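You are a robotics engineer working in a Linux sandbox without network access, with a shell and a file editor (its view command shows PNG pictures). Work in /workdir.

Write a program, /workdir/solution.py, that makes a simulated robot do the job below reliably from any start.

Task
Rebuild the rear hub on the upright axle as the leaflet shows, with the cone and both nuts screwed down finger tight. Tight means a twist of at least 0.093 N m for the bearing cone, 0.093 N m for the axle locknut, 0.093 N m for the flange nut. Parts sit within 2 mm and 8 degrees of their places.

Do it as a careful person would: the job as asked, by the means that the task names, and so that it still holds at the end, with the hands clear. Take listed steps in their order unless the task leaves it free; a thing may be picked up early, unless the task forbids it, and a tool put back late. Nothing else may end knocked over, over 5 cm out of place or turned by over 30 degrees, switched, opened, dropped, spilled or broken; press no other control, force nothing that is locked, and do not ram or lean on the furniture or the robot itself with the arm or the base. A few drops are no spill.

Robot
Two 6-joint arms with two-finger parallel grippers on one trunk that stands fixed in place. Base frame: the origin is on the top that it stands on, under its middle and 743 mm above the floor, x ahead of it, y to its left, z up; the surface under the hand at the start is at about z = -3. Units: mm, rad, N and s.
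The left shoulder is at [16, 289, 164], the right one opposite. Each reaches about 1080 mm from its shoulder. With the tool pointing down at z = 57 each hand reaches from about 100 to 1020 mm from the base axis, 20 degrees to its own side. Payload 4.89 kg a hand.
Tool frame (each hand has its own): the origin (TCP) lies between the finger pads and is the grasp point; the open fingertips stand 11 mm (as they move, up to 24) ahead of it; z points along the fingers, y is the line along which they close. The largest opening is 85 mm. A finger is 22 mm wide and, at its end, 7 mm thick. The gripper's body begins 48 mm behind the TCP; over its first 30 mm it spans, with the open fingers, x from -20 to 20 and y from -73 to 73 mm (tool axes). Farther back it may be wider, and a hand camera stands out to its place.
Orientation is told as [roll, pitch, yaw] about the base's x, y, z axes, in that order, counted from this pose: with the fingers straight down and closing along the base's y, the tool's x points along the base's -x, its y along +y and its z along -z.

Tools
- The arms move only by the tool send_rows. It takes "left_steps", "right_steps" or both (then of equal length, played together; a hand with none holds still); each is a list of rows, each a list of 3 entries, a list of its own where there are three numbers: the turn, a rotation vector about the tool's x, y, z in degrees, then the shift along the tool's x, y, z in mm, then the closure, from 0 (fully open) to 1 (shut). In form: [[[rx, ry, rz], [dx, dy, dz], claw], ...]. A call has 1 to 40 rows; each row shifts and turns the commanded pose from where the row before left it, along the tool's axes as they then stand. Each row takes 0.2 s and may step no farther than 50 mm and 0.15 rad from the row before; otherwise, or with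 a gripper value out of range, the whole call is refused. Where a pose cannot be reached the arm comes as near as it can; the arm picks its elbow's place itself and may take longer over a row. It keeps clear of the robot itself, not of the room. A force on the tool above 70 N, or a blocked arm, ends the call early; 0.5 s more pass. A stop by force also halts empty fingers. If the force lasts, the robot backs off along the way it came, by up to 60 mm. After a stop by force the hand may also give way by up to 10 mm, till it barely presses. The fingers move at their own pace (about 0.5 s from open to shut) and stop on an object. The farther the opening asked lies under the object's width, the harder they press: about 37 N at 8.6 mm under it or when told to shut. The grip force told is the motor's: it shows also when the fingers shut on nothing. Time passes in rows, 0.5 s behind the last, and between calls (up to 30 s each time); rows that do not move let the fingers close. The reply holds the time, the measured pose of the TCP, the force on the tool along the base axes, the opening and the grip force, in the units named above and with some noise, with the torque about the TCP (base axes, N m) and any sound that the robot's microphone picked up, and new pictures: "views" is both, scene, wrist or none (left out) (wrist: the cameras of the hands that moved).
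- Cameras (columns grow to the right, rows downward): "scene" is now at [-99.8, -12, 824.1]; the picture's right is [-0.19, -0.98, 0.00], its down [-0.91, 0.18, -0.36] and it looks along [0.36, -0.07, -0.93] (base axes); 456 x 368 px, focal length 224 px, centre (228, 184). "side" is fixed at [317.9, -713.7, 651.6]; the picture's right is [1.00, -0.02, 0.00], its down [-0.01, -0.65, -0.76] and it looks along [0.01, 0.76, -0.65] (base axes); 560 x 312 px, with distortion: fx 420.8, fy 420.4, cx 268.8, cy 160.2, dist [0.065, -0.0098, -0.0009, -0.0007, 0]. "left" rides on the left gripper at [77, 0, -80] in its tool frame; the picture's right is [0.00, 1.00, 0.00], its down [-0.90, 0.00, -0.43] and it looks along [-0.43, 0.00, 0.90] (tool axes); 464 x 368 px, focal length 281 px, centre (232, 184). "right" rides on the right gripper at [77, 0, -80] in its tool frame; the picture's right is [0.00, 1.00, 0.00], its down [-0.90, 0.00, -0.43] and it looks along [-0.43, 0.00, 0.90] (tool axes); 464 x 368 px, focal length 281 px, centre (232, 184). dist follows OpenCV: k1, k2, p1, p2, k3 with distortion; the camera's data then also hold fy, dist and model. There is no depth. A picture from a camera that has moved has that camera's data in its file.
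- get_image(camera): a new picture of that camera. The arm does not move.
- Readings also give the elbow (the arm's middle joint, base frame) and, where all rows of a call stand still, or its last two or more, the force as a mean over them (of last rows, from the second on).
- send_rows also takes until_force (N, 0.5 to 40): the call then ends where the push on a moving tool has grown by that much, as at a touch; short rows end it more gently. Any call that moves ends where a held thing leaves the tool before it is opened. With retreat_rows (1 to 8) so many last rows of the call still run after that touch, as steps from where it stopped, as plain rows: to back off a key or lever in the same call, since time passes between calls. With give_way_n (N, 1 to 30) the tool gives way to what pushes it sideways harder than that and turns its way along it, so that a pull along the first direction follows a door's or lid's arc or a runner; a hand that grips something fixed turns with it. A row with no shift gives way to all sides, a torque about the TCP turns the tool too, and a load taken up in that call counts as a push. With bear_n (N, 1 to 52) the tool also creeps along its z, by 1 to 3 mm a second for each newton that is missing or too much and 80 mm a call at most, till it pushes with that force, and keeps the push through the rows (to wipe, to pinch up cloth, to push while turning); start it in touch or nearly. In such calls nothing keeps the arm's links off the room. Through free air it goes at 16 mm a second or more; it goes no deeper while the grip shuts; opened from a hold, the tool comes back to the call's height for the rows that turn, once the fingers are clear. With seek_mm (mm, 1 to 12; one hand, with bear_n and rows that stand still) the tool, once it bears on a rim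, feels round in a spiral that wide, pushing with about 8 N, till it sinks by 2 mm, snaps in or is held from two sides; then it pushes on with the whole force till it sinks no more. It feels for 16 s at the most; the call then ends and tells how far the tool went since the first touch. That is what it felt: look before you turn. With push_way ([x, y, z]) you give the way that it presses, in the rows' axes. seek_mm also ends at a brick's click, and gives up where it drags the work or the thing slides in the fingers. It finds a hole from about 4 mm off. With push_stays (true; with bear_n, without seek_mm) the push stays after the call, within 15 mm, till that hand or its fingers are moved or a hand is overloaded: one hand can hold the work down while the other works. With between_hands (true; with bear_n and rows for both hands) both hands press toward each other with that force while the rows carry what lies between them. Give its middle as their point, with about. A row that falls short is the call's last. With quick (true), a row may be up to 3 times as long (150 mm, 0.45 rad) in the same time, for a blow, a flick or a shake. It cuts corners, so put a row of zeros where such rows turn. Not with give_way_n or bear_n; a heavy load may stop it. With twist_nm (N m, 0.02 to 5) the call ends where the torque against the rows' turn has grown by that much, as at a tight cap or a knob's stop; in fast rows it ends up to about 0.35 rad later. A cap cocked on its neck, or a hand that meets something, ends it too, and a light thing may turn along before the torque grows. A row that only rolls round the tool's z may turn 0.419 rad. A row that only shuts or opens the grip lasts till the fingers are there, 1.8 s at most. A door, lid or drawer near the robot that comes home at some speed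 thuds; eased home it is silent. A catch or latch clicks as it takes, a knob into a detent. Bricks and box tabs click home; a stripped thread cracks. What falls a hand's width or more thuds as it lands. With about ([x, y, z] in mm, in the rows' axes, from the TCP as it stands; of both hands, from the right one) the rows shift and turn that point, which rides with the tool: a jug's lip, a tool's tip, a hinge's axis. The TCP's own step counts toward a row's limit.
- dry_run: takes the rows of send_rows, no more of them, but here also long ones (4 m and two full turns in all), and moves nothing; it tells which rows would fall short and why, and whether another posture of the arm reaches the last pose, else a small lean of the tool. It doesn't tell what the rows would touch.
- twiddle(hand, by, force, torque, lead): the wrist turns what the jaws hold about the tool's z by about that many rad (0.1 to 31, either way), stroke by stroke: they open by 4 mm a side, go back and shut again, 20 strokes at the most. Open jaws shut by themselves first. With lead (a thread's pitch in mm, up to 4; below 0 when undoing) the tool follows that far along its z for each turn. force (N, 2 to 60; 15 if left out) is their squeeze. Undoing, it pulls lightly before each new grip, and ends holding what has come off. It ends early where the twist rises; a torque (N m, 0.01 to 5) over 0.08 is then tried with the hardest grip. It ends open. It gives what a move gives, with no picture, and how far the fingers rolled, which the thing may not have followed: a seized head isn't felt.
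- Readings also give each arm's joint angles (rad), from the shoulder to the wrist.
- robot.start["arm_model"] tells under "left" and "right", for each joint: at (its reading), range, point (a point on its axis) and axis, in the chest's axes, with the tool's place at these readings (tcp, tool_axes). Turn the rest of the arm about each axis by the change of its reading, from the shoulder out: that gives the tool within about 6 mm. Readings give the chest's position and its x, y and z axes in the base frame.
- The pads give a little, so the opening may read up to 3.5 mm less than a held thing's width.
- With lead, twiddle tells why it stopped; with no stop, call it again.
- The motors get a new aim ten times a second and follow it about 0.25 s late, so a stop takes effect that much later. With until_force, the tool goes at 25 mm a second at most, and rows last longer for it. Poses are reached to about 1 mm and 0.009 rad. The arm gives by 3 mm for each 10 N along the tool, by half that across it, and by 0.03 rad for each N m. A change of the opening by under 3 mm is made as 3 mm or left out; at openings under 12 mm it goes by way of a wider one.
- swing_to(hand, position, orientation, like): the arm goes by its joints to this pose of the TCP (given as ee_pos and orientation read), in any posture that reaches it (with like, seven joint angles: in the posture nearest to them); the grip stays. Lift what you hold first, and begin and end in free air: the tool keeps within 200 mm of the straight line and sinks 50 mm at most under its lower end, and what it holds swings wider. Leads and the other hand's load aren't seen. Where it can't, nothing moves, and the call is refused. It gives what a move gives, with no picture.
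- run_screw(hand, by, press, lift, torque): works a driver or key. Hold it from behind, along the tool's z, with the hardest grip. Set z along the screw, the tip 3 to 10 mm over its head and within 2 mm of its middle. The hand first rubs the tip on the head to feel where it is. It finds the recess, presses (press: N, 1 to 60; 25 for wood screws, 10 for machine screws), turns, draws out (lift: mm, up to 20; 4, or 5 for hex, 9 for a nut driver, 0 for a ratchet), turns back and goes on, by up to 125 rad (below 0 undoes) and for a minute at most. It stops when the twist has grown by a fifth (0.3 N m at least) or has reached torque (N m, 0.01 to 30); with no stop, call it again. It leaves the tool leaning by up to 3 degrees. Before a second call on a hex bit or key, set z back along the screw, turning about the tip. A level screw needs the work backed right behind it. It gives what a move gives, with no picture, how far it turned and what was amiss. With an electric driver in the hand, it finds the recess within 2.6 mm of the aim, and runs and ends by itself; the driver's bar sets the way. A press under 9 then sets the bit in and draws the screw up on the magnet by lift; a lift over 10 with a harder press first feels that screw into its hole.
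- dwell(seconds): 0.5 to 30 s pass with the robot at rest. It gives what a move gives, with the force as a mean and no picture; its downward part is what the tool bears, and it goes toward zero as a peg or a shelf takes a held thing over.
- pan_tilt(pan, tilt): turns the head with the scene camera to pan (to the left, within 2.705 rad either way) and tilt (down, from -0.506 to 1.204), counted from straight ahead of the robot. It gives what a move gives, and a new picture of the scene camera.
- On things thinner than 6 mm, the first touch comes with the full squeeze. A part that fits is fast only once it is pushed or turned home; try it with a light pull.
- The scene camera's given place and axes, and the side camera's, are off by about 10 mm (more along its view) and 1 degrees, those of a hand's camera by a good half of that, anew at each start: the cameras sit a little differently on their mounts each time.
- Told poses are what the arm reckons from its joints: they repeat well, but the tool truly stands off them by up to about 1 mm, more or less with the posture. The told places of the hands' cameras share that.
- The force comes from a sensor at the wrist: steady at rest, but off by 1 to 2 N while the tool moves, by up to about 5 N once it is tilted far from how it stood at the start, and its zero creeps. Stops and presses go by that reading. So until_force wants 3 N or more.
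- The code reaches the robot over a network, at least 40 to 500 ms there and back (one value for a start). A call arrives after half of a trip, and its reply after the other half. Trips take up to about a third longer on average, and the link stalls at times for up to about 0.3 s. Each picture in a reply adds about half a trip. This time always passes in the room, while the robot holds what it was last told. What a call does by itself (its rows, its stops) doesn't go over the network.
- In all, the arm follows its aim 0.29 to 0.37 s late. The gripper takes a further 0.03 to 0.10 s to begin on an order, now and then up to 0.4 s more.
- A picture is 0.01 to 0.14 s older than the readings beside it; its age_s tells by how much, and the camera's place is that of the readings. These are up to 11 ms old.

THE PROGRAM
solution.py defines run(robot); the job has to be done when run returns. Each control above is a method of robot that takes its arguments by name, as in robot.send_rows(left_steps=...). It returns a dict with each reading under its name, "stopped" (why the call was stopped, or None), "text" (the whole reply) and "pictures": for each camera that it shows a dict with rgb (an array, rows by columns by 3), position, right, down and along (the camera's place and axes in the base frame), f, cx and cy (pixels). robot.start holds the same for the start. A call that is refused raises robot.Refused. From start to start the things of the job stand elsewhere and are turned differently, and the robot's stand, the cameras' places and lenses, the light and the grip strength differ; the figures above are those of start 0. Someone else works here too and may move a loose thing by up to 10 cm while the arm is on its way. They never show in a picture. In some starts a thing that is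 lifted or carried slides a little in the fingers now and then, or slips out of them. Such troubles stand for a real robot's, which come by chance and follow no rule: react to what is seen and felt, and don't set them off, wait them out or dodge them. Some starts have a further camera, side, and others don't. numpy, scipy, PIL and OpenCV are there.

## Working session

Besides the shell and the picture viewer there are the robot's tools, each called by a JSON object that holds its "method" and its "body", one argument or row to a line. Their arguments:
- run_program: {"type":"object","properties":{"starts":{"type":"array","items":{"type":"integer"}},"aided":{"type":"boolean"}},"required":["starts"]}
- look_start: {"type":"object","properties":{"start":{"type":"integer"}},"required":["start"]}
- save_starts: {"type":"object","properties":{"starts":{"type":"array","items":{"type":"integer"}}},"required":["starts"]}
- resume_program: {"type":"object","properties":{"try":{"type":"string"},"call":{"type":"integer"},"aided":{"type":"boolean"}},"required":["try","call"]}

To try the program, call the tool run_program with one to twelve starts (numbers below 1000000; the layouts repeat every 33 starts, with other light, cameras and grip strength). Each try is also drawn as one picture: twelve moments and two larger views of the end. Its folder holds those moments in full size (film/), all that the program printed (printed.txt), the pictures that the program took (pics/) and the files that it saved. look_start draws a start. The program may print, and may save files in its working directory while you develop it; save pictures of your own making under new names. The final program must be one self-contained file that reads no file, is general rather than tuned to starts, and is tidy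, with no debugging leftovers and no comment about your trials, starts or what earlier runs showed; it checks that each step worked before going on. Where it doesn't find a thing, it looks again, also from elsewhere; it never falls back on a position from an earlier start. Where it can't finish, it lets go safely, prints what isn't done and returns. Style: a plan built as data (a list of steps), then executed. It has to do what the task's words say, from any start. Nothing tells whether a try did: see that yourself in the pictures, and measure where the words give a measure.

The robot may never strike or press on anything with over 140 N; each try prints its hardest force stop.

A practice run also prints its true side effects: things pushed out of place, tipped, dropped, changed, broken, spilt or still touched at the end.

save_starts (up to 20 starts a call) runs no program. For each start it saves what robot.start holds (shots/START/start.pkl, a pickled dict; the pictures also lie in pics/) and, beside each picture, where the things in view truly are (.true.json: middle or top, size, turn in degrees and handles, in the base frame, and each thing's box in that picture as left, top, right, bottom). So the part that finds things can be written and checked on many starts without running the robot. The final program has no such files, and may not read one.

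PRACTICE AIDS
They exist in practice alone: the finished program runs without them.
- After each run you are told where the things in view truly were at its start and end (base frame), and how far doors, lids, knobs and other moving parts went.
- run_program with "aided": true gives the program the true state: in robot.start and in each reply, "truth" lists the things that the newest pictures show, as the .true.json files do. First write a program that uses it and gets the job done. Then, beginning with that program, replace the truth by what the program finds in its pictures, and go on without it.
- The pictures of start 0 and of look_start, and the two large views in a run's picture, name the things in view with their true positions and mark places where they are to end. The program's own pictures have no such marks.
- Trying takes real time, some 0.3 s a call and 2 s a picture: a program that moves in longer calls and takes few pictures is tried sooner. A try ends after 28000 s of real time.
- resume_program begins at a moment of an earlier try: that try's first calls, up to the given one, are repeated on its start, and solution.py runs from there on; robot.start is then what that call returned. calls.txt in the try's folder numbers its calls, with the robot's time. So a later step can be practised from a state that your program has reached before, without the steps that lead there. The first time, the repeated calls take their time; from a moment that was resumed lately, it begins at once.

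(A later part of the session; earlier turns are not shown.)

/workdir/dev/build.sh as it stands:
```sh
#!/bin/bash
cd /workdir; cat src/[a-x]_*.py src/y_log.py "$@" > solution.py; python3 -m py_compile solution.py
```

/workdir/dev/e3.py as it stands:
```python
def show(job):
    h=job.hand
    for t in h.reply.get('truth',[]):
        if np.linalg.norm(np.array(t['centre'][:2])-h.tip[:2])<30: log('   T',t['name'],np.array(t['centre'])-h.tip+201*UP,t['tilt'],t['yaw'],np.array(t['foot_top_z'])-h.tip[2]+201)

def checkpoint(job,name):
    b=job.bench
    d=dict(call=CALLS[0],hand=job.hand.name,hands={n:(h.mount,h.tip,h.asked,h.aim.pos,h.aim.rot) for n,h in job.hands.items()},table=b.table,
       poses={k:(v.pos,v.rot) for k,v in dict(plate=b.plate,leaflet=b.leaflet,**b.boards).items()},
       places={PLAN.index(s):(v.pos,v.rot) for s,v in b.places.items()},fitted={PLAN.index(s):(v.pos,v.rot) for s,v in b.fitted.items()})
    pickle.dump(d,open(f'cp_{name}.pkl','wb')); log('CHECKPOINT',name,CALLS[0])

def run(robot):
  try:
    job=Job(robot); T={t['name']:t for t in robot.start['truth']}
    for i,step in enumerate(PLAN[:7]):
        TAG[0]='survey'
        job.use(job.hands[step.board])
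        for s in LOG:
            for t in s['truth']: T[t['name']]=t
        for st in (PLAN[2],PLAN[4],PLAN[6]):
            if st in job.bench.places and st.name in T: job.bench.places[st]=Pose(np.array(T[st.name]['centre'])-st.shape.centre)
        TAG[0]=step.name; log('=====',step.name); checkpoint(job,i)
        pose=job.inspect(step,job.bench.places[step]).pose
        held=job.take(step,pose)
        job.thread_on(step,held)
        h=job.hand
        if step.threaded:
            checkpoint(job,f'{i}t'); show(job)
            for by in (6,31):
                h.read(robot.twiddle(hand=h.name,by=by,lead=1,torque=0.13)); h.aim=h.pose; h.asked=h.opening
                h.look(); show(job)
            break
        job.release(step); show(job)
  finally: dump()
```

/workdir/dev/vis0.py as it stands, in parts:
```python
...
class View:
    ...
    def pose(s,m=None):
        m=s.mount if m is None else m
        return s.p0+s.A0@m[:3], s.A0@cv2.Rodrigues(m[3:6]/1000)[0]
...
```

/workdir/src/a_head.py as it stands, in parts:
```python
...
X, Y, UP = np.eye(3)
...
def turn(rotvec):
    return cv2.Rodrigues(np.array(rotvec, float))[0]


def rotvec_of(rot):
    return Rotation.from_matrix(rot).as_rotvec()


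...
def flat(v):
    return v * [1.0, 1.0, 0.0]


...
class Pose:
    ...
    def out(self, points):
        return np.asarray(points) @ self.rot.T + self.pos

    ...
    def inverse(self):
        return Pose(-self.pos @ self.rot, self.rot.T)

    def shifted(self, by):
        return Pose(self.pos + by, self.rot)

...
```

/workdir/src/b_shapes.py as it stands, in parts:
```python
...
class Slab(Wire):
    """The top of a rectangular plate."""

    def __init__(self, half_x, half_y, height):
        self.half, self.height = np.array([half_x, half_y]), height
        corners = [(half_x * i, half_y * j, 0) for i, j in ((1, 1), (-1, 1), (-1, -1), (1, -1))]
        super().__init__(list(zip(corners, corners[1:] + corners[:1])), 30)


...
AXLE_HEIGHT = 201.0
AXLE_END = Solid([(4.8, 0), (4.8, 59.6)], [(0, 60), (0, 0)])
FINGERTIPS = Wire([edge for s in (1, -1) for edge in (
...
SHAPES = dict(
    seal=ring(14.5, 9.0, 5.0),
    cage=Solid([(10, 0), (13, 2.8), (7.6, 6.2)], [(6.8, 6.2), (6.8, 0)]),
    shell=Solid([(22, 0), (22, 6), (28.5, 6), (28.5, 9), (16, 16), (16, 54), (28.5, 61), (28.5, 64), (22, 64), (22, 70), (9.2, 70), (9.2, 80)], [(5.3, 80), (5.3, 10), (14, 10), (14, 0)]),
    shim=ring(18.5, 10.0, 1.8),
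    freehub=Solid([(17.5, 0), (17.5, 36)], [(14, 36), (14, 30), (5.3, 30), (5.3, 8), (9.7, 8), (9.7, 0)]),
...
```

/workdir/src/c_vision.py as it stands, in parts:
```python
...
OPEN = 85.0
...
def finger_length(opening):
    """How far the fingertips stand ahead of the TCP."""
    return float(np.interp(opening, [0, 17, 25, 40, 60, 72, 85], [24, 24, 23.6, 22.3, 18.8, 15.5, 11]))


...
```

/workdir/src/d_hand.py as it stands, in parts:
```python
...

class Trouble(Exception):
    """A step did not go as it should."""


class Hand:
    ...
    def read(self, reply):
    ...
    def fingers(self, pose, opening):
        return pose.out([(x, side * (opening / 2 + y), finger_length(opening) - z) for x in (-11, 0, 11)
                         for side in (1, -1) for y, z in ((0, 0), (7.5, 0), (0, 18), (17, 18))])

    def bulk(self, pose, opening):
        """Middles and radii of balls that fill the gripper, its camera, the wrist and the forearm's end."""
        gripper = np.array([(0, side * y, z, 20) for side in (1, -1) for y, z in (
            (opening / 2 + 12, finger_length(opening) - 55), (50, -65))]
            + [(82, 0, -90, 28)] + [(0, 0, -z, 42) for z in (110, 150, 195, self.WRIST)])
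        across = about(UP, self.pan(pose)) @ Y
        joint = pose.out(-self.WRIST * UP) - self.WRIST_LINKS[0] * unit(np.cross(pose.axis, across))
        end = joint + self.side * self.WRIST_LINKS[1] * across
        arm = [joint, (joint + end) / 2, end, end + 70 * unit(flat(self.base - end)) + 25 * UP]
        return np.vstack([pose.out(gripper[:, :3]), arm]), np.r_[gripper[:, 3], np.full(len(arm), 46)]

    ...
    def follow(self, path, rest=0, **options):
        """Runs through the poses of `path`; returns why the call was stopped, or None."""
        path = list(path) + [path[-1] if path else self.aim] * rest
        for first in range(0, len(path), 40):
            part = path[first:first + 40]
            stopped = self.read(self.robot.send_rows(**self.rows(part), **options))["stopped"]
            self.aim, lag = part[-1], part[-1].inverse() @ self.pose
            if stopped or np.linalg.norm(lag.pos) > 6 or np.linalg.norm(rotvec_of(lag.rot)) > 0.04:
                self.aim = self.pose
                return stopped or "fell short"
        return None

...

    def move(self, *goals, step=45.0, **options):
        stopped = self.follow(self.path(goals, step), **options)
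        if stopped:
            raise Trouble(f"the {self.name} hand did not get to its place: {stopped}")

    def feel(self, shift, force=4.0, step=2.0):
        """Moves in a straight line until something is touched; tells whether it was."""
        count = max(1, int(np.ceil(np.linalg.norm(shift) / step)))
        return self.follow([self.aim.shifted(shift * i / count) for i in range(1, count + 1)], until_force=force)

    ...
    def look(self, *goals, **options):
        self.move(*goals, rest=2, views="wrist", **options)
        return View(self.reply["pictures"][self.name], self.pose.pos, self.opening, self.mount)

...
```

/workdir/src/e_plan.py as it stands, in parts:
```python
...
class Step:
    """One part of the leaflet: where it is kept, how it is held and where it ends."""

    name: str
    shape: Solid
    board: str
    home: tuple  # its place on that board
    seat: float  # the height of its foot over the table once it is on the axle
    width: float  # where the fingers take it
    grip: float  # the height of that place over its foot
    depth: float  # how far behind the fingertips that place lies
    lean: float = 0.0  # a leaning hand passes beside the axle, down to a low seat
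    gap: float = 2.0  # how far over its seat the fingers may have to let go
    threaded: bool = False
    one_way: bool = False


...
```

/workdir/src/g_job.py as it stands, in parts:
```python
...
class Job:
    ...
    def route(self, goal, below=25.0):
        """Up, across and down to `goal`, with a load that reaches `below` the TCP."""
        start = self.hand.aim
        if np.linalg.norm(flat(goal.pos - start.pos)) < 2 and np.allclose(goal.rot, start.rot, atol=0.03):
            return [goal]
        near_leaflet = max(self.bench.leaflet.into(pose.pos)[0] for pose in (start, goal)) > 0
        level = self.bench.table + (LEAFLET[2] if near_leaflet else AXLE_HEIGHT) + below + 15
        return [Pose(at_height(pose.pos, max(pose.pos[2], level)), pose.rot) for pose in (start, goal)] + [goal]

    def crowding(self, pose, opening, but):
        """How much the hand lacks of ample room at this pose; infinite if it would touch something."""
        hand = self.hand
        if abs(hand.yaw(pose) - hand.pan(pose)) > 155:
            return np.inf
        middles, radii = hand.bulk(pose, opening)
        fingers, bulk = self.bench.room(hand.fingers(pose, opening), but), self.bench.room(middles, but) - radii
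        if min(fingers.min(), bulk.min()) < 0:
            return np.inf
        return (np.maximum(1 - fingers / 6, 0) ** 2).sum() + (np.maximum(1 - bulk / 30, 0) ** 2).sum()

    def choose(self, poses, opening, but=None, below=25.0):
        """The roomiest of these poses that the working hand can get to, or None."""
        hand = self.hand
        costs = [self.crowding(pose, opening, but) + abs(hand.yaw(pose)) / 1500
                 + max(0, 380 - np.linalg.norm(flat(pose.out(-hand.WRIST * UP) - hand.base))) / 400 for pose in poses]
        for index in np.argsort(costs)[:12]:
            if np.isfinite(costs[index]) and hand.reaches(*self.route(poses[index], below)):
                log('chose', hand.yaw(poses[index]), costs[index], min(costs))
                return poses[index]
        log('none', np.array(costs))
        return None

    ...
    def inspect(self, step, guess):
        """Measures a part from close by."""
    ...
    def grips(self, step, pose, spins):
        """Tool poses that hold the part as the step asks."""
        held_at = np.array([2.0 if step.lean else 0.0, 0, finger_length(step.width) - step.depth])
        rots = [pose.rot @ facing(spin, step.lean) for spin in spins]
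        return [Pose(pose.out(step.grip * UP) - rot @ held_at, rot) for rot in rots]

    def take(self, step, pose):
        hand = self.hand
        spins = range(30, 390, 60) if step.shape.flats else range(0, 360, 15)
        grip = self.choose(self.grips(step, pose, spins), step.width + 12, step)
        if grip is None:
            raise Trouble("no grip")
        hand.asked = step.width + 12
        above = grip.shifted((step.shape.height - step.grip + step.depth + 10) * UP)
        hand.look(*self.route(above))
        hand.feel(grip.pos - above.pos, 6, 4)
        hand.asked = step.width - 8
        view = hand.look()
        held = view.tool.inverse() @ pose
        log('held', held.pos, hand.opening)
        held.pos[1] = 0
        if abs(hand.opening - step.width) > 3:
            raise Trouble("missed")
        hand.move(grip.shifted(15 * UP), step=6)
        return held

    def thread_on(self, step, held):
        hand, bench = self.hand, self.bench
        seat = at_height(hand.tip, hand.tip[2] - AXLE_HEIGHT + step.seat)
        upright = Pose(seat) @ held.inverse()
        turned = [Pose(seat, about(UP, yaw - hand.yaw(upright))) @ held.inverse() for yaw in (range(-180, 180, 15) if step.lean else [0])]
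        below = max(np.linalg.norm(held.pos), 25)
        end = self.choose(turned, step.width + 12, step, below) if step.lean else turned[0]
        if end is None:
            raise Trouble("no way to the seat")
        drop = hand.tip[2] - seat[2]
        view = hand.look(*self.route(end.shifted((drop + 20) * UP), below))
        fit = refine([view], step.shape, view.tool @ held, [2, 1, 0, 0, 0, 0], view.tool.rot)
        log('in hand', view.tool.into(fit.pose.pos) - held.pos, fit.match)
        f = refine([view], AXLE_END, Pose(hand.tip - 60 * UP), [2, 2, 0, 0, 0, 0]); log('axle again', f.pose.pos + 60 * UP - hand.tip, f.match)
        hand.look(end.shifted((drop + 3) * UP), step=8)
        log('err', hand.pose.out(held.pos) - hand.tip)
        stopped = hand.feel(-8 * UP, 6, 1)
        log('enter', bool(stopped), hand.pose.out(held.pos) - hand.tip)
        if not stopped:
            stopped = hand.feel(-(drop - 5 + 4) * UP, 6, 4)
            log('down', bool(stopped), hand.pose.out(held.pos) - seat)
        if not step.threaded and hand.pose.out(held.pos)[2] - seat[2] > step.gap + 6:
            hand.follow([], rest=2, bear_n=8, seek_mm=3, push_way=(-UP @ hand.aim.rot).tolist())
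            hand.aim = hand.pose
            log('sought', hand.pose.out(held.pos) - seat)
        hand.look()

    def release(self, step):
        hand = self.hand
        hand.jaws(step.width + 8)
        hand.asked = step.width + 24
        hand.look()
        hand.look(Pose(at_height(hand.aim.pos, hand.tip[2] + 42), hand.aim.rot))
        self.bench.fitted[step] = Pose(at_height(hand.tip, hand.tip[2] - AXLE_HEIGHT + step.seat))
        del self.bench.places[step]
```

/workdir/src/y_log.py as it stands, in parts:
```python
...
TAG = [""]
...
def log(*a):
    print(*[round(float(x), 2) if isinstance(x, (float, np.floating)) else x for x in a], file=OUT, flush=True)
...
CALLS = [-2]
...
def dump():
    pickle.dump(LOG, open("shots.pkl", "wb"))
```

```bash
cd /workdir && python3 - <<'E'
def sub(f,*pairs):
    s=open(f).read()
    for a,b in zip(pairs[::2],pairs[1::2]):
        assert a in s,(f,a)
        s=s.replace(a,b)
    open(f,'w').write(s)
open('dev/sub.py','w').write('''def sub(f,*pairs):
    f='/workdir/'+f
    s=open(f).read()
    for a,b in zip(pairs[::2],pairs[1::2]):
        assert a in s,(f,a)
        s=s.replace(a,b)
    open(f,'w').write(s)
def cut(f,a,b,new):
    f='/workdir/'+f
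    s=open(f).read(); i=s.index(a); j=s.index(b,i) if b else len(s)
    open(f,'w').write(s[:i]+new+s[j:])
''')
import sys; sys.path.insert(0,'dev')
from sub import *
sub('src/b_shapes.py',"[(4.8, 0), (4.8, 59.6)]","[(4.75, 0), (4.75, 59.3), (4.05, 60)]","half_y * j, 0)","half_y * j, -1)",'"""The top of a rectangular plate."""','"""The top of a rectangular plate, whose edges are eased by a millimetre."""')
sub('src/d_hand.py','''        stopped = self.follow(self.path(goals, step), **options)
        if stopped:
            raise Trouble(f"the {self.name} hand did not get to its place: {stopped}")
''','''        stopped = self.follow(self.path(goals, step), rest, **options)
        if stopped:
            raise Trouble(f"the {self.name} hand did not get to its place: {stopped}")
        if goals:
            # In free air the reading tells where the commanded pose really lies.
            off = self.aim.inverse() @ self.pose
            self.aim = self.aim @ Pose(off.pos / 2, turn(rotvec_of(off.rot) / 2))
''','def move(self, *goals, step=45.0, **options)','def move(self, *goals, step=45.0, rest=1, **options)',
"+ [(82, 0, -90, 28)]","+ [(82, 0, -90, 28), (-42, 0, -92, 12)]")
cut('src/e_plan.py','    grip: float','',"""    tips: float  # the height of the fingertips over its foot
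    lean: float = 0.0  # a leaning hand passes beside the axle, down to a low seat
    gap: float = 2.0  # how far over its seat the fingers may have to let go
    press: float = 6.0
    threaded: bool = False
    one_way: bool = False


PLAN = [
    Step("lower dust seal", SHAPES["seal"], "left", (-50, -68, 8), 42, 29, -5, lean=-36, press=20),
    Step("lower ball cage", SHAPES["cage"], "left", (-50, -2, 8), 51.5, 25.5, -3.5, lean=-36, gap=3),
    Step("hub shell", SHAPES["shell"], "left", (45, 60, 0), 47.5, 18.4, 71, lean=-36, one_way=True),
    Step("wide shim", SHAPES["shim"], "left", (-50, 70, 8), 117.5, 37, -5, lean=-36, gap=7.5),
    Step("freehub body", SHAPES["freehub"], "left", (45, -40, 0), 119.5, 35, 18, one_way=True),
    Step("upper ball cage", SHAPES["cage"], "right", (60, 68, 8), 149.5, 25.5, 0.5, gap=8),
    Step("bearing cone", SHAPES["cone"], "right", (60, 0, 8), 151, 17, 9, threaded=True, one_way=True),
    Step("upper dust seal", SHAPES["seal"], "right", (60, -68, 8), 155.5, 29, 0.5, press=20),
    Step("axle spacer", SHAPES["spacer"], "right", (0, 68, 8), 169, 15, 1),
    Step("first thin washer", SHAPES["washer"], "right", (0, 0, 8), 177, 17, -1.5, gap=3),
    Step("second thin washer", SHAPES["washer"], "right", (0, -68, 8), 179, 17, -1.5, gap=3),
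    Step("axle locknut", SHAPES["locknut"], "right", (-60, 68, 8), 181, 17, 1.2, threaded=True),
    Step("serrated washer", SHAPES["serrated"], "right", (-60, 0, 8), 187, 23, -1.5),
    Step("flange nut", SHAPES["flange"], "right", (-60, -68, 8), 189, 15, 3.7, threaded=True, one_way=True),
]


""")
sub('src/g_job.py','''held_at = np.array([2.0 if step.lean else 0.0, 0, finger_length(step.width) - step.depth])''','''lowest = finger_length(step.width) * UP + ([9, 0, 1.5] if step.lean else 0)''',
'pose.out(step.grip * UP) - rot @ held_at','pose.out(step.tips * UP) - rot @ lowest','step.shape.height - step.grip + step.depth + 10','step.shape.height - step.tips + 10',
'''        if min(fingers.min(), bulk.min()) < 0:''','''        if np.linalg.norm(flat(pose.pos - self.bench.plate.pos)) < 20:
            fingers[:] = np.inf
        if min(fingers.min(), bulk.min()) < 0:''',
'''        near_leaflet =''','''        if np.linalg.norm(goal.pos - start.pos) < 80 and self.hand.squeeze < 3:
            path = self.hand.path([goal])
            if all(self.crowding(pose, OPEN, None) < 1 for pose in path[:len(path) // 2]) and all(self.crowding(pose, self.hand.asked, None) < 1 for pose in path):
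                return [goal]
        near_leaflet =''')
cut('src/g_job.py',"        hand.look(end.shifted((drop + 3)","    def release",'''        over = end.shifted((drop + 3) * UP)
        for _ in range(4):
            hand.move(over, step=8)
            log('err', hand.pose.out(held.pos) - hand.tip)
            if np.linalg.norm(flat(hand.pose.out(held.pos) - hand.tip)) < 0.45:
                break
        hand.look()
        stopped = hand.feel(-8 * UP, 6, 1)
        log('enter', bool(stopped), hand.pose.out(held.pos) - hand.tip)
        for _ in range(0 if step.threaded else 3):
            left = hand.pose.out(held.pos)[2] - seat[2]
            if not stopped and left > step.gap + 10:
                stopped = hand.feel(-(left - step.gap - 8) * UP, 6, 4)
                left = hand.pose.out(held.pos)[2] - seat[2]
            if not stopped:
                stopped = hand.feel(-(left + 2 + step.press * 0.4) * UP, step.press, 1)
            log('down', bool(stopped), hand.pose.out(held.pos) - seat)
            if hand.pose.out(held.pos)[2] - seat[2] < step.gap + 2:
                break
            hand.follow([], rest=2, bear_n=8, seek_mm=3, push_way=(-UP @ hand.aim.rot).tolist())
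            hand.aim = hand.pose
            log('sought', hand.pose.out(held.pos) - seat)
            stopped = None
        hand.look()

''')
E
dev/build.sh dev/e3.py
```

```text
(no output)
```

{"method": "run_program", "body": {
  "starts": [4,5,21],
  "aided": true
}}

```text
start 4: the program crashed; ended at 203 s after 93 calls; force stops 0; side effects: none; picture: runs/013_start4/film.png
truly, at the start (base frame, mm): hub shell middle [350.0, 349.0, 41.0], turned 159.0 degrees; freehub body middle [207.0, 163.0, 10.0], turned -105.0 degrees; wide shim middle [281.0, 358.0, 10.0], turned -91.0 degrees; ball cage middle [280.0, 286.0, 13.0], turned -91.0 degrees; dust seal middle [278.0, 220.0, 12.0], turned -91.0 degrees; ball cage middle [388.0, -80.0, 13.0], turned -91.0 degrees; dust seal middle [386.0, -216.0, 12.0], turned -91.0 degrees; axle spacer middle [328.0, -79.0, 13.0], turned -91.0 degrees; thin washer middle [327.0, -147.0, 10.0], turned -91.0 degrees; thin washer middle [326.0, -215.0, 10.0], turned -91.0 degrees; serrated washer middle [267.0, -146.0, 11.0], turned -91.0 degrees; bearing cone middle [190.0, -95.0, 1.0], turned -164.0 degrees; axle locknut middle [268.0, -78.0, 12.0], turned -91.0 degrees; flange nut middle [266.0, -214.0, 15.0], turned -91.0 degrees; hub leaflet middle [570.0, 73.0, 125.0], turned -82.0 degrees; club jersey middle [430.0, -423.0, 28.0], its own corners (two of the hem, then the upper outer ends) [[350.0, -418.0, -6.0], [426.0, -400.0, -6.0], [446.0, -522.0, -7.0], [370.0, -350.0, -5.0]], the middle of its top edge [522.0, -476.0, -6.0], 17% lying open
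truly, at the end (base frame, mm): hub shell middle [319.0, 68.0, 80.0], turned 71.0 degrees; freehub body middle [207.0, 163.0, 10.0], turned -105.0 degrees; wide shim middle [281.0, 358.0, 10.0], turned -91.0 degrees; ball cage middle [319.0, 67.0, 47.0], turned 135.0 degrees; dust seal middle [319.0, 67.0, 37.0], turned -165.0 degrees; ball cage middle [388.0, -80.0, 13.0], turned -91.0 degrees; dust seal middle [386.0, -216.0, 12.0], turned -91.0 degrees; axle spacer middle [328.0, -79.0, 13.0], turned -91.0 degrees; thin washer middle [327.0, -147.0, 10.0], turned -91.0 degrees; thin washer middle [326.0, -215.0, 10.0], turned -91.0 degrees; serrated washer middle [267.0, -146.0, 11.0], turned -91.0 degrees; bearing cone middle [190.0, -95.0, 1.0], turned -164.0 degrees; axle locknut middle [268.0, -78.0, 12.0], turned -91.0 degrees; flange nut middle [266.0, -214.0, 15.0], turned -91.0 degrees; shell board middle [330.0, 287.0, 2.0], turned -91.0 degrees; red towel middle [327.0, 617.0, 8.0], its own corners [[365.0, 559.0, -7.0], [419.0, 634.0, -7.0], [237.0, 645.0, -7.0], [256.0, 485.0, -7.0]], 35% lying open
Traceback (most recent call last):
  File "solution.py", line 867, in run
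    held=job.take(step,pose)
  File "solution.py", line 745, in take
    raise Trouble("no grip")
<run_path>.Trouble: no grip

start 5: the program crashed; ended at 366 s after 144 calls; force stops 0; side effects: none; picture: runs/013_start5/film.png
truly, at the start (base frame, mm): hub shell middle [397.0, 200.0, 48.0], turned -101.0 degrees; freehub body middle [163.0, 106.0, 17.0], turned 68.0 degrees; wide shim middle [305.0, 228.0, 17.0], turned -101.0 degrees; ball cage middle [291.0, 157.0, 19.0], turned -101.0 degrees; dust seal middle [279.0, 93.0, 19.0], turned -101.0 degrees; ball cage middle [336.0, -203.0, 19.0], turned -99.0 degrees; dust seal middle [315.0, -337.0, 19.0], turned -99.0 degrees; axle spacer middle [277.0, -193.0, 20.0], turned -99.0 degrees; thin washer middle [266.0, -260.0, 17.0], turned -99.0 degrees; thin washer middle [256.0, -328.0, 17.0], turned -99.0 degrees; serrated washer middle [207.0, -251.0, 17.0], turned -99.0 degrees; bearing cone middle [160.0, -133.0, 8.0], turned 121.0 degrees; axle locknut middle [218.0, -184.0, 19.0], turned -99.0 degrees; flange nut middle [197.0, -318.0, 22.0], turned -99.0 degrees; hub leaflet middle [565.0, -63.0, 132.0], turned -97.0 degrees; nut board middle [266.0, -260.0, 9.0], turned -99.0 degrees
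truly, at the end (base frame, mm): hub shell middle [298.0, -60.0, 87.0], turned 135.0 degrees; freehub body middle [298.0, -60.0, 137.0], turned 67.0 degrees; wide shim middle [297.0, -60.0, 118.0], turned 165.0 degrees; ball cage middle [297.0, -60.0, 53.0], turned 124.0 degrees; dust seal middle [297.0, -61.0, 44.0], turned 135.0 degrees; ball cage middle [298.0, -60.0, 149.0], turned -106.0 degrees; dust seal middle [315.0, -337.0, 19.0], turned -99.0 degrees; axle spacer middle [277.0, -193.0, 20.0], turned -99.0 degrees; thin washer middle [266.0, -260.0, 17.0], turned -99.0 degrees; serrated washer middle [207.0, -251.0, 17.0], turned -99.0 degrees; bearing cone middle [190.0, -84.0, 8.0], turned 120.0 degrees; axle locknut middle [218.0, -184.0, 19.0], turned -99.0 degrees; flange nut middle [197.0, -318.0, 22.0], turned -99.0 degrees; axle stand middle [297.0, -60.0, 100.0], turned -100.0 degrees; nut board middle [266.0, -260.0, 9.0], turned -99.0 degrees; shell board middle [341.0, 150.0, 9.0], turned -101.0 degrees
Traceback (most recent call last):
  File "solution.py", line 867, in run
    held=job.take(step,pose)
  File "solution.py", line 756, in take
    raise Trouble("missed")
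<run_path>.Trouble: missed

start 21: the program crashed; ended at 97 s after 30 calls; force stops 0; side effects: none; picture: runs/013_start21/film.png
truly, at the start (base frame, mm): hub shell middle [377.0, 192.0, 41.0], turned -97.0 degrees; freehub body middle [156.0, 12.0, 10.0], turned -101.0 degrees; wide shim middle [284.0, 213.0, 10.0], turned -97.0 degrees; dust seal middle [267.0, 76.0, 12.0], turned -97.0 degrees; ball cage middle [338.0, -218.0, 12.0], turned -98.0 degrees; dust seal middle [320.0, -353.0, 12.0], turned -98.0 degrees; axle spacer middle [278.0, -210.0, 13.0], turned -98.0 degrees; thin washer middle [269.0, -277.0, 10.0], turned -98.0 degrees; thin washer middle [260.0, -345.0, 10.0], turned -98.0 degrees; serrated washer middle [210.0, -269.0, 10.0], turned -98.0 degrees; bearing cone middle [192.0, -113.0, 1.0], turned -24.0 degrees; axle locknut middle [219.0, -202.0, 12.0], turned -98.0 degrees; flange nut middle [201.0, -337.0, 15.0], turned -98.0 degrees; hub leaflet middle [542.0, -106.0, 125.0], turned -91.0 degrees; shell board middle [325.0, 138.0, 2.0], turned -97.0 degrees; axle stand middle [295.0, -70.0, 93.0], turned -97.0 degrees
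truly, at the end (base frame, mm): hub shell middle [377.0, 192.0, 41.0], turned -97.0 degrees; freehub body middle [156.0, 12.0, 10.0], turned -101.0 degrees; wide shim middle [284.0, 213.0, 10.0], turned -97.0 degrees; dust seal middle [295.0, -70.0, 37.0], turned 150.0 degrees; ball cage middle [338.0, -218.0, 12.0], turned -98.0 degrees; dust seal middle [320.0, -353.0, 12.0], turned -98.0 degrees; axle spacer middle [278.0, -210.0, 13.0], turned -98.0 degrees; thin washer middle [269.0, -277.0, 10.0], turned -98.0 degrees; thin washer middle [260.0, -345.0, 10.0], turned -98.0 degrees; serrated washer middle [210.0, -269.0, 10.0], turned -98.0 degrees; bearing cone middle [192.0, -113.0, 1.0], turned -24.0 degrees; axle locknut middle [219.0, -202.0, 12.0], turned -98.0 degrees; flange nut middle [201.0, -337.0, 15.0], turned -98.0 degrees; axle stand middle [295.0, -70.0, 93.0], turned -97.0 degrees; hub leaflet middle [542.0, -106.0, 125.0], turned -91.0 degrees; shell board middle [325.0, 138.0, 2.0], turned -97.0 degrees
Traceback (most recent call last):
  File "solution.py", line 876, in run
    job.release(step); show(job)
    ~~~~~~~~~~~^^^^^^
  File "solution.py", line 804, in release
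    hand.look(Pose(at_height(hand.aim.pos, hand.tip[2] + 42), hand.aim.rot))
    ~~~~~~~~~^^^^^^^^^^^^^^^^^^^^^^^^^^^^^^^^^^^^^^^^^^^^^^^^^^^^^^^^^^^^^^^
  File "solution.py", line 815, in _logged_look
    v = _look(self, *goals, **k)
  File "solution.py", line 532, in look
    self.move(*goals, rest=2, views="wrist", **options)
    ~~~~~~~~~^^^^^^^^^^^^^^^^^^^^^^^^^^^^^^^^^^^^^^^^^^
  File "solution.py", line 516, in move
    raise Trouble(f"the {self.name} hand did not get to its place: {stopped}")
<run_path>.Trouble: the left hand did not get to its place: fell short
```

```bash
cd /workdir; cat > dev/l.sh <<'E'
#!/bin/bash
# l.sh run start : condensed log
awk '/^   #/{ if ($0 ~ /heard|short|left the|leaves|slid|twi|roll/) print substr($0,1,420); next} /^CHECKPOINT|^chose|T axle stand/{next} {print substr($0,1,160)}' /workdir/runs/$(printf %03d $1)_start$2*/log.txt
E
chmod +x dev/l.sh; dev/l.sh 13 4
```

```text
mount [ 1.93  1.   -8.64 -4.93  9.63  3.96] [330.07 286.47   1.43] -1.42 0.91
axle [318.74  67.19 193.16] [-0.84  1.08 -0.27] 0.7 0.09
===== lower dust seal
part [278.26 219.6   10.  ] [-0.14 -0.13  0.57] 0.66
held [ 6.29  0.45 20.8 ] 29.9
in hand [ 0.22 -0.03  0.  ] 0.58
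axle again [0.69 0.08 0.  ] 0.7
err [ 0.81 -0.13  3.03]
err [0.11 0.17 2.93]
enter False [ 0.01 -0.23 -5.07]
down True [-0.84 -0.02  7.62]
sought [ 0.33 -0.01  6.  ]
down True [ 0.37 -0.25  0.32]
   T dust seal [ 0.26 -0.19 44.84] 1 -165.0 [41.84 47.84]
===== lower ball cage
part [280.45 285.61   9.56] [ 0.42 -0.1   0.13] 0.5
held [ 6.68  0.63 23.  ] 26.5
in hand [-0.05 -0.07 -0.  ] 0.45
axle again [ 0.47 -0.04  0.  ] 0.71
err [-0.6  -0.1   2.78]
err [-0.   -0.4   3.18]
enter False [ 0.24 -0.22 -5.1 ]
down True [ 0.1  -0.22  2.48]
   T ball cage [ 0.26 -0.19 54.84] 0 135.0 [50.84 57.84]
   T dust seal [ 0.26 -0.19 44.84] 1 -165.0 [41.84 47.84]
===== hub shell
part [350.2  349.15   2.07] [0.2  0.15 1.07] 0.51
held [50.97  0.68 82.65] 18.7
in hand [0.01 0.11 0.  ] 0.4
axle again [-0.57 -0.03  0.  ] 0.5
err [ 0.51 -0.24  2.83]
err [ 0.51 -0.24  2.83]
err [-0.29  0.56  3.23]
err [-0.29  0.56  3.03]
enter False [-0.29 -0.24 -5.17]
down True [0.76 0.45 0.95]
   T hub shell [ 0.26  0.81 87.84] 0 71.0 [ 47.84 127.84]
   T ball cage [ 0.26 -0.19 54.84] 0 135.0 [50.84 57.84]
   T dust seal [ 0.26 -0.19 44.84] 0 -165.0 [42.84 47.84]
===== wide shim
part [281.87 357.92   9.91] [0.06 0.23 0.49] 0.71
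none [0.81 0.76 0.67 0.59 0.5  0.46 0.39 0.33 0.29 0.26 0.25  inf  inf  inf  inf  inf  inf 0.44 0.52 0.6  0.69  inf 0.84 0.85]
```

```bash
cd /workdir && dev/l.sh 13 5 | grep -v "^err"; tail -9 runs/013_start21/log.txt | cut -c1-500; grep "dry" runs/013_start4/log.txt runs/013_start21/log.txt | cut -d: -f2
```

```text
mount [-4.7  -1.51  4.66 -5.96 -1.47  0.36] [340.16 150.02   7.89] -11.28 0.88
axle [297.05 -60.11 199.12] [ 0.34  1.18 -0.77] 0.7 0.09
===== lower dust seal
part [277.97  93.04  16.44] [ 0.15 -0.08  0.55] 0.62
held [ 6.01  0.38 20.65] 30.0
in hand [-0.02 -0.16 -0.  ] 0.62
axle again [-0.01 -0.8   0.  ] 0.66
enter False [ 0.12  0.26 -4.97]
down True [ 0.04 -0.24 -2.19]
   T dust seal [-0.05 -0.89 48.88] 14 136.0 [41.88 56.88]
===== lower ball cage
part [291.09 157.85  16.2 ] [0.36 0.   0.31] 0.46
held [ 7.36  0.45 22.84] 25.5
in hand [ 0.72  0.07 -0.  ] 0.42
axle again [-0.09 -1.08  0.  ] 0.66
enter False [ 0.24 -0.2  -4.92]
down True [ 0.2  -1.    3.28]
   T ball cage [-0.05 -0.89 55.88] 7 120.0 [50.88 61.88]
   T dust seal [-0.05 -0.89 48.88] 14 136.0 [41.88 56.88]
===== hub shell
part [395.56 200.     9.17] [-1.44  0.    1.17] 0.52
held [51.51  0.12 82.66] 18.5
in hand [ 0.93 -0.22 -0.  ] 0.37
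axle again [0.09 0.02 0.  ] 0.49
enter False [-0.69 -0.32 -5.15]
down True [ 0.01 -0.77  5.67]
sought [-0.16  0.15 -0.58]
down True [-0.12 -0.01 -0.57]
   T hub shell [ 0.95  0.11 88.88] 1 136.0 [ 47.88 128.88]
   T ball cage [-0.05  0.11 54.88] 0 124.0 [51.88 58.88]
   T dust seal [-0.05 -0.89 45.88] 4 135.0 [42.88 49.88]
===== wide shim
part [304.8  228.36  16.69] [-0.02 -0.09  0.8 ] 0.69
held [ 5.88  0.47 20.3 ] 36.8
in hand [ 0.41 -0.11  0.  ] 0.73
axle again [ 0.53 -0.18  0.  ] 0.61
enter False [-0.4   0.45 -5.31]
down True [-0.5   0.45  5.79]
   T hub shell [-0.05  0.11 88.88] 0 135.0 [ 48.88 128.88]
   T wide shim [ -0.05   0.11 119.88] 0 165.0 [118.88 120.88]
   T ball cage [-0.05  0.11 54.88] 0 124.0 [51.88 58.88]
   T dust seal [-0.05 -0.89 45.88] 3 135.0 [42.88 49.88]
===== freehub body
part [161.89 105.85  -2.32] [-1.11 -0.15 -1.32] 0.5
held [-0.22  0.   41.02] 34.5
in hand [-0.41  0.05 -0.  ] 0.38
axle again [-1.43  0.12  0.  ] 0.3
enter False [ 0.15  0.11 -5.05]
down True [-0.35  0.09 -0.65]
   T hub shell [ 0.95  0.11 88.88] 1 135.0 [ 47.88 128.88]
   T freehub body [  0.95   0.11 138.88] 1 67.0 [120.88 156.88]
   T wide shim [ -0.05   0.11 119.88] 1 165.0 [118.88 120.88]
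   T ball cage [-0.05  0.11 54.88] 0 124.0 [51.88 58.88]
   T dust seal [-0.05 -0.89 45.88] 3 135.0 [42.88 49.88]
mount [ 3.37  3.72 -1.05 10.02  6.36 22.18] [ 266.63 -261.28    8.07] -9.14 0.99
axle [297.76 -61.01 200.25] [-1.15 -0.79  0.18] 0.55 0.14
===== upper ball cage
part [ 336.78 -203.34   16.42] [0.11 0.34 0.34] 0.52
held [-0.01  0.14 23.88] 26.5
in hand [-0.28 -0.02  0.  ] 0.48
axle again [-0.36 -0.19  0.  ] 0.42
enter False [ 0.09  0.16 -4.83]
down True [0.09 0.36 5.47]
   T hub shell [ 0.24  1.01 87.75] 0 135.0 [ 46.75 127.75]
   T freehub body [  0.24   1.01 137.75] 0 67.0 [118.75 155.75]
   T wide shim [ -0.76   1.01 118.75] 0 165.0 [116.75 119.75]
   T ball cage [-0.76  1.01 53.75] 0 124.0 [50.75 57.75]
   T dust seal [-0.76  0.01 44.75] 3 135.0 [41.75 48.75]
   T ball cage [  0.24   1.01 149.75] 0 -106.0 [145.75 152.75]
===== bearing cone
part [ 156.3  -134.65   -0.78] [-3.7  -1.65  0.02] 0.04
held [-0.58  0.17 33.28] 8.8
   # 24 l 75.3 [289.9 -64.8 209. ] F [-0.3 -0.3  0.4] Tz 0.02 o 30.0 23.8
enter False [-0.27  0.31 -5.31]
   # 25 l 83.5 [290.8 -64.6  67.8] F [-0.1 -0.7  0.7] Tz 0.05 o 30.0 23.8
   # 26 l 89.0 [290.6 -65.2  52.3] F [-1.4 -1.1 18.9] Tz 0.0 o 30.0 23.1
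down True [ 0.61 -0.39 -2.9 ]
   # 27 l 90.4 [290.6 -65.2  52.2] F [-1.1 -1.1 18.8] Tz 0.01 o 30.0 23.3
   # 28 l 92.5 [290.6 -65.2  52.1] F [0.1 0.  0.8] Tz 0.0 o 36.8 0.1
   # 29 l 94.1 [290.6 -65.2  52.1] F [-0.1 -0.2  0.8] Tz 0.03 o 52.8 0.1
   # 30 l 97.0 [291.7 -66.3 227.2] F [-0.3 -0.5  0.2] Tz 0.02 o 52.8 0.0
   # 10 dry True [278.41 219.73  64.43] 0.0
   # 13 dry True [276.21 212.63  30.31] 73.58
   # 18 dry True [311.55  67.23  54.66] 0.0
   # 32 dry True [280.04 285.71  65.63] 0.0
   # 35 dry False [284.02 279.07  31.62] 118.58
   # 36 dry False [282.2  278.37  31.62] 103.58
   # 37 dry False [280.27 278.17  31.62] 88.58
   # 38 dry False [273.92 282.05  31.62] 28.58
   # 39 dry False [273.22 283.86  31.62] 13.58
   # 40 dry True [285.59 280.22  31.62] 133.58
   # 45 dry True [310.65  67.19  66.2 ] 0.0
   # 57 dry True [350. 349. 131.] 0.0
   # 60 dry True [352.19 341.74  98.94] 105.0
   # 65 dry True [311.62  65.33 136.48] 15.0
   # 79 dry True [281.82 357.69  61.23] 0.0
   # 82 dry False [287.73 354.35  29.67] 148.58
   # 83 dry False [286.6  352.95  29.67] 133.58
   # 84 dry False [285.16 351.9   29.67] 118.58
   # 85 dry False [283.49 351.25  29.67] 103.58
   # 86 dry False [281.7  351.06  29.67] 88.58
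   # 87 dry False [283.81 364.5   29.67] -106.42
   # 88 dry False [279.94 351.34  29.67] 73.58
   # 89 dry False [278.3  352.07  29.67] 58.58
   # 90 dry False [282.04 364.78  29.67] -91.42
   # 91 dry False [276.9  353.19  29.67] 43.58
   # 92 dry False [280.26 364.59  29.67] -76.42
   # 93 dry False [275.85 354.64  29.67] 28.58
   # 10 dry True [266.98  76.99  63.94] -0.0
   # 13 dry True [264.4   69.79  30.04] 68.14
   # 18 dry True [290.18 -65.    55.29] -45.0
```

```bash
cd /workdir && python3 - <<'E'
import sys; sys.path.insert(0,'dev')
from sub import *
sub('src/e_plan.py','18.4, 71, lean=-36,','18.4, 71, lean=-30, press=25,','37, -5, lean=-36','37, -5, lean=-30','149.5, 25.5','146, 25.5','151, 17, 9','148.5, 17, 9')
sub('src/g_job.py',"for _ in range(0 if step.threaded else 3):","for force in () if step.threaded else (6, step.press, step.press):","(left + 2 + step.press * 0.4) * UP, step.press, 1)","(left + 2 + force * 0.4) * UP, force, 1)","np.argsort(costs)[:12]","np.argsort(costs)")
sub('src/d_hand.py','''        if stopped:
            raise''','''        if stopped == SHORT and goals:
            stopped = self.follow(self.path(goals[-1:], step / 3), rest, **options) if np.linalg.norm(self.pose.pos - goals[-1].pos) < 25 else stopped
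        if stopped:
            raise''','or "fell short"','or SHORT','class Trouble','SHORT = "fell short"\n\n\nclass Trouble')
s=open('dev/e3.py').read()
i=s.index('def run(')
open('src/y_log.py','a').write(s[:i]+'''
def restore(job,blob):
    import base64
    d=pickle.loads(base64.b64decode(blob)); b=job.bench
    CALLS[0]=d['call']; job.hand=job.hands[d['hand']]
    for n,(m,t,a,p,r) in d['hands'].items():
        h=job.hands[n]; h.mount,h.tip,h.asked,h.aim=m,t,a,Pose(p,r)
    b.table=d['table']; P={k:Pose(*v) for k,v in d['poses'].items()}
    b.plate,b.leaflet=P.pop('plate'),P.pop('leaflet'); b.boards=P
    b.places={PLAN[i]:Pose(*v) for i,v in d['places'].items()}; b.fitted={PLAN[i]:Pose(*v) for i,v in d['fitted'].items()}
''')
open('dev/e3.py','w').write('\n'+s[i:])
E
cat > dev/cp.sh <<'E'
#!/bin/bash
# cp.sh rundir name : writes dev/blob.py
python3 - "$@" <<'P'
import sys,base64,pickle
b=open(f'/workdir/runs/{sys.argv[1]}/cp_{sys.argv[2]}.pkl','rb').read()
open('/workdir/dev/blob.py','w').write(f'\nBLOB={base64.b64encode(b)!r}\n'); print('call',pickle.loads(b)['call'])
P
E
chmod +x dev/cp.sh; dev/cp.sh 013_start5 6; tail -12 runs/013_start5/calls.txt | cut -c1-150; tail -14 runs/013_start5/log.txt | cut -c1-100
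cat > dev/e5.py <<'E'

def run(robot):
  try:
    job=Job(robot); restore(job,BLOB); h=job.hand
    i=6; step=PLAN[i]; TAG[0]=step.name
    job.inspect(step,job.bench.places[step])
    T={t['name']:t for t in h.reply['truth']}
    pose=job.inspect(step,Pose(np.array(T[step.name]['centre'])-step.shape.centre)).pose
    held=job.take(step,pose)
    job.thread_on(step,held)
    checkpoint(job,f'{i}t'); show(job)
    for by in (6,31):
        h.read(robot.twiddle(hand=h.name,by=by,lead=1,torque=0.13)); h.aim=h.pose; h.asked=h.opening; log(h.reply['text'])
        h.look(); show(job)
  finally: dump()
E
dev/build.sh dev/blob.py dev/e5.py
```

```text
call 137
133 349.3 s send_rows
134 350.4 s send_rows
135 351.9 s send_rows
136 353.3 s send_rows
137 355.1 s send_rows
138 355.4 s dry_run
139 359.6 s send_rows
140 361.2 s send_rows
141 361.5 s dry_run
142 363.1 s send_rows
143 364.9 s send_rows
144 366.4 s send_rows
   T axle stand [ -0.76   1.01 100.75] 0 -100.0 [ -0.25 200.75]
===== bearing cone
CHECKPOINT 6 137
   # 138 dry True [ 160.  -133.    66.8] 0.0
chose 0.0 0.19 0.19
   # 139 r 359.6 [ 160.  -158.5   67.3] F [-0.6  0.3  0.1] Tz 0.02 o 85.2 0.2
   # 140 r 361.2 [ 160.8 -108.    66.5] F [-0.8 -0.5  0.1] Tz 0.0 o 85.2 0.0
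part [ 156.3  -134.65   -0.78] [-3.7  -1.65  0.02] 0.04
   # 141 dry True [ 156.3  -134.65   32.22] 0.0
chose 0.0 0.2 0.2
   # 142 r 363.1 [ 155.9 -134.7   51. ] F [-0.3  0.  -0.1] Tz -0.01 o 29.5 0.1
   # 143 r 364.9 [ 155.8 -134.7   32.5] F [-0.5 -0.4  0.2] Tz 0.0 o 29.5 0.1
   # 144 r 366.4 [ 155.8 -134.8   32.5] F [-0.4 -0.6  0.2] Tz 0.01 o 8.8 0.0
held [-0.58  0.17 33.28] 8.8
```

{"method": "resume_program", "body": {
  "try": "013_start5",
  "call": 137,
  "aided": true
}}

```text
start 5: the program ran to its end; ended at 407 s after 20 calls; force stops 0; side effects: none; picture: runs/014_start5/film.png
truly, at the start (base frame, mm): hub shell middle [397.0, 200.0, 48.0], turned -101.0 degrees; freehub body middle [163.0, 106.0, 17.0], turned 68.0 degrees; wide shim middle [305.0, 228.0, 17.0], turned -101.0 degrees; ball cage middle [291.0, 157.0, 19.0], turned -101.0 degrees; dust seal middle [279.0, 93.0, 19.0], turned -101.0 degrees; ball cage middle [336.0, -203.0, 19.0], turned -99.0 degrees; dust seal middle [315.0, -337.0, 19.0], turned -99.0 degrees; axle spacer middle [277.0, -193.0, 20.0], turned -99.0 degrees; thin washer middle [266.0, -260.0, 17.0], turned -99.0 degrees; thin washer middle [256.0, -328.0, 17.0], turned -99.0 degrees; serrated washer middle [207.0, -251.0, 17.0], turned -99.0 degrees; bearing cone middle [160.0, -133.0, 8.0], turned 121.0 degrees; axle locknut middle [218.0, -184.0, 19.0], turned -99.0 degrees; flange nut middle [197.0, -318.0, 22.0], turned -99.0 degrees; hub leaflet middle [565.0, -63.0, 132.0], turned -97.0 degrees; nut board middle [266.0, -260.0, 9.0], turned -99.0 degrees
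truly, at the end (base frame, mm): hub shell middle [298.0, -60.0, 87.0], turned 135.0 degrees; freehub body middle [298.0, -60.0, 137.0], turned 67.0 degrees; wide shim middle [297.0, -60.0, 118.0], turned 165.0 degrees; ball cage middle [297.0, -60.0, 53.0], turned 124.0 degrees; dust seal middle [297.0, -61.0, 44.0], turned 135.0 degrees; ball cage middle [298.0, -60.0, 149.0], turned -107.0 degrees; dust seal middle [315.0, -337.0, 19.0], turned -99.0 degrees; axle spacer middle [277.0, -193.0, 20.0], turned -99.0 degrees; thin washer middle [266.0, -260.0, 17.0], turned -99.0 degrees; thin washer middle [256.0, -328.0, 17.0], turned -99.0 degrees; serrated washer middle [207.0, -251.0, 17.0], turned -99.0 degrees; bearing cone middle [297.0, -60.0, 161.0], turned 11.0 degrees; axle locknut middle [218.0, -184.0, 19.0], turned -99.0 degrees; flange nut middle [197.0, -318.0, 22.0], turned -99.0 degrees; axle stand middle [297.0, -60.0, 100.0], turned -100.0 degrees; hub leaflet middle [565.0, -63.0, 132.0], turned -97.0 degrees
```

```bash
cd /workdir; ls runs | tail -2; grep -v "T axle\|T hub\|T wide\|T dust\|^left_\|^chest" runs/014*/log.txt | cut -c1-420
```

```text
013_start5
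014_start5
   # -1 l 355.1 [285.1 246.6 638.8] F [-0.1 -0.7 -0.1] Tz -0.01 o 58.8 0.0
   # 0 r 355.1 [297.7 -61.4 241.8] F [-0.6  0.  -0.2] Tz -0.02 o 49.2 0.1
   # 138 dry True [ 160.  -133.    66.8] 0.0
chose 0.0 0.19 0.19
   # 139 r 359.6 [ 160.  -158.3   67.2] F [-0.6  0.3  0.1] Tz 0.02 o 85.2 0.0
   # 140 r 361.2 [ 160.2 -108.1   66.6] F [-0.8 -0.4  0.1] Tz -0.01 o 85.2 0.0
part [ 156.21 -133.85   -0.79] [-3.79 -0.85  0.01] 0.05
   # 141 dry True [190.  -84.   66.8] -0.0
chose -0.0 0.05 0.05
   # 142 r 363.1 [ 190.5 -108.8   66.6] F [-0.4 -0.2 -0.3] Tz -0.01 o 85.2 0.0
   # 143 r 364.8 [189.8 -59.2  66.7] F [-0.3 -0.1 -0.3] Tz 0.0 o 85.2 0.1
part [190.55 -84.27  -0.65] [ 0.55 -0.27  0.15] 0.62
   # 144 dry True [190.55 -84.27  32.35] 0.0
chose 0.0 0.05 0.05
   # 145 r 366.6 [190.2 -84.2  51.4] F [-0.5  0.7 -0.1] Tz 0.0 o 29.5 0.1
   # 146 r 368.5 [190.2 -84.   32.7] F [-0.3 -0.1 -0.1] Tz 0.01 o 29.5 0.1
   # 147 r 369.8 [190.2 -84.   32.7] F [-0.1  0.3  0.4] Tz 0.0 o 16.0 14.1
held [-0.33 -0.23 33.35] 16.0
   # 148 r 371.7 [190.5 -83.6  47.8] F [-0.7 -0.2 -0.4] Tz -0.01 o 16.0 14.1
   # 149 r 375.5 [298.4 -60.7 253.3] F [-0.6 -0.2 -0.2] Tz 0.01 o 16.0 14.1
in hand [ 0.49 -0.01  0.  ] 0.56
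axle again [0.27 0.06 0.  ] 0.5
   # 150 r 377.4 [297.4 -61.2 236.6] F [-0.4 -0.1 -0.5] Tz 0.0 o 16.0 13.6
err [-0.03 -0.19  3.  ]
   # 151 r 378.6 [297.4 -61.3 236.7] F [-0.6  0.2 -0.3] Tz 0.0 o 16.0 14.3
   # 152 r 381.0 [297.6 -61.2 228.3] F [-0.8  0.   0.3] Tz 0.01 o 16.0 13.9
enter False [ 0.17 -0.19 -5.3 ]
   # 153 r 382.2 [297.6 -61.2 228.3] F [-0.6  0.   0.2] Tz 0.02 o 16.0 13.8
CHECKPOINT 6t 153
   T freehub body [  0.24   1.01 137.75] 0 67.0 [118.75 155.75]
   T ball cage [-0.76  1.01 53.75] 0 124.0 [50.75 57.75]
   T ball cage [  0.24   1.01 149.75] 0 -106.0 [145.75 152.75]
   T bearing cone [ -0.76   0.01 203.75] 0 120.0 [194.75 212.75]
   # 154 r 401.7 [297.8 -60.9 225.1] F [-0.4 -0.1  0.1] Tz -0.01 o 0.0 17.9 fingers rolled: 1.92 strokes: 2 stopped: the grip shut on nothing
clock: 401.7
right_ee_pos: [297.8, -60.9, 225.1]
right_orientation: [-0.003, 0.009, 1.218]
right_wrist_force: [-0.4, -0.1, 0.1]
right_mean force: [-0.24, 0.03, 0.05]
right_wrist_torque: [0.03, -0.07, -0.01]
right_opening: 0.0
right_finger_force: 17.9
right_joint angles: [0.674, -0.148, 0.0, 2.021, 1.866, 1.578, -0.546]
right_elbow: [7.0, -454.0, 584.0]
fingers rolled: 1.92
strokes: 2
stopped: the grip shut on nothing
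   # 155 r 402.9 [297.8 -60.9 225.1] F [-0.1  0.   0. ] Tz 0.0 o 0.0 17.9
   T freehub body [  0.24   1.01 137.75] 0 67.0 [118.75 155.75]
   T ball cage [-0.76  1.01 53.75] 0 124.0 [50.75 57.75]
   T ball cage [  0.24   1.01 149.75] 0 -107.0 [145.75 152.75]
   T bearing cone [ -0.76   1.01 161.75] 0 11.0 [153.75 170.75]
   # 156 r 405.2 [297.8 -60.9 225.1] F [-0.3  0.1  0. ] Tz -0.01 o 0.0 18.2 fingers rolled: 0.0 strokes: 0 stopped: the jaws are shut, and hold nothing
clock: 405.2
right_ee_pos: [297.8, -60.9, 225.1]
right_orientation: [-0.003, 0.009, 1.218]
right_wrist_force: [-0.3, 0.1, 0.0]
right_mean force: [-0.25, 0.04, 0.06]
right_wrist_torque: [0.0, -0.04, -0.01]
right_opening: 0.0
right_finger_force: 18.2
right_joint angles: [0.674, -0.148, 0.0, 2.021, 1.866, 1.578, -0.546]
right_elbow: [7.0, -454.0, 584.0]
fingers rolled: 0.0
strokes: 0
stopped: the jaws are shut, and hold nothing
   # 157 r 406.4 [297.8 -60.9 225.1] F [-0.1  0.3 -0.1] Tz -0.01 o 0.0 18.4
   T freehub body [  0.24   1.01 137.75] 0 67.0 [118.75 155.75]
   T ball cage [-0.76  1.01 53.75] 0 124.0 [50.75 57.75]
   T ball cage [  0.24   1.01 149.75] 0 -107.0 [145.75 152.75]
   T bearing cone [ -0.76   1.01 161.75] 0 11.0 [153.75 170.75]
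```

```bash
cd /workdir && dev/cp.sh 014_start5 6t; cat > dev/e5.py <<'E'

def screw(job,step):
    h=job.hand
    s=h.feel(-UP*max(1,(201-5-step.seat-16)),5,3) or h.feel(-UP*20,5,1); log('bites',h.pose.pos[2]-finger_length(step.width)-step.tips-h.tip[2]+201); h.look(); show(job)
    checkpoint(job,f'{PLAN.index(step)}b')
    for by in (6,31,31):
        h.read(robot_.twiddle(hand=h.name,by=by,lead=1,torque=0.13)); h.aim=h.pose; h.asked=h.opening
        done='stopped' in h.reply['text']
        h.look(); show(job)
        if done: break
def run(robot):
  global robot_; robot_=robot
  try:
    job=Job(robot); restore(job,BLOB); h=job.hand
    for i,step in enumerate(PLAN):
        if i<6: continue
        TAG[0]=step.name; log('=====',step.name)
        if i>6:
            checkpoint(job,i)
            pose=job.inspect(step,job.bench.places[step]).pose
            held=job.take(step,pose)
            job.thread_on(step,held)
        if step.threaded: screw(job,step)
        job.release(step); show(job)
  finally: dump()
E
sed -i "s/if np.linalg.norm(np.array(t\['centre'\]\[:2\])-h.tip\[:2\])<30:/if np.linalg.norm(np.array(t['centre'][:2])-h.tip[:2])<30 and abs(t['centre'][2]-h.tip[2]+201-max(s.seat for s in job.bench.fitted))<45 and t['name']!='axle stand':/" src/y_log.py
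dev/build.sh dev/blob.py dev/e5.py
```

```text
call 153
```

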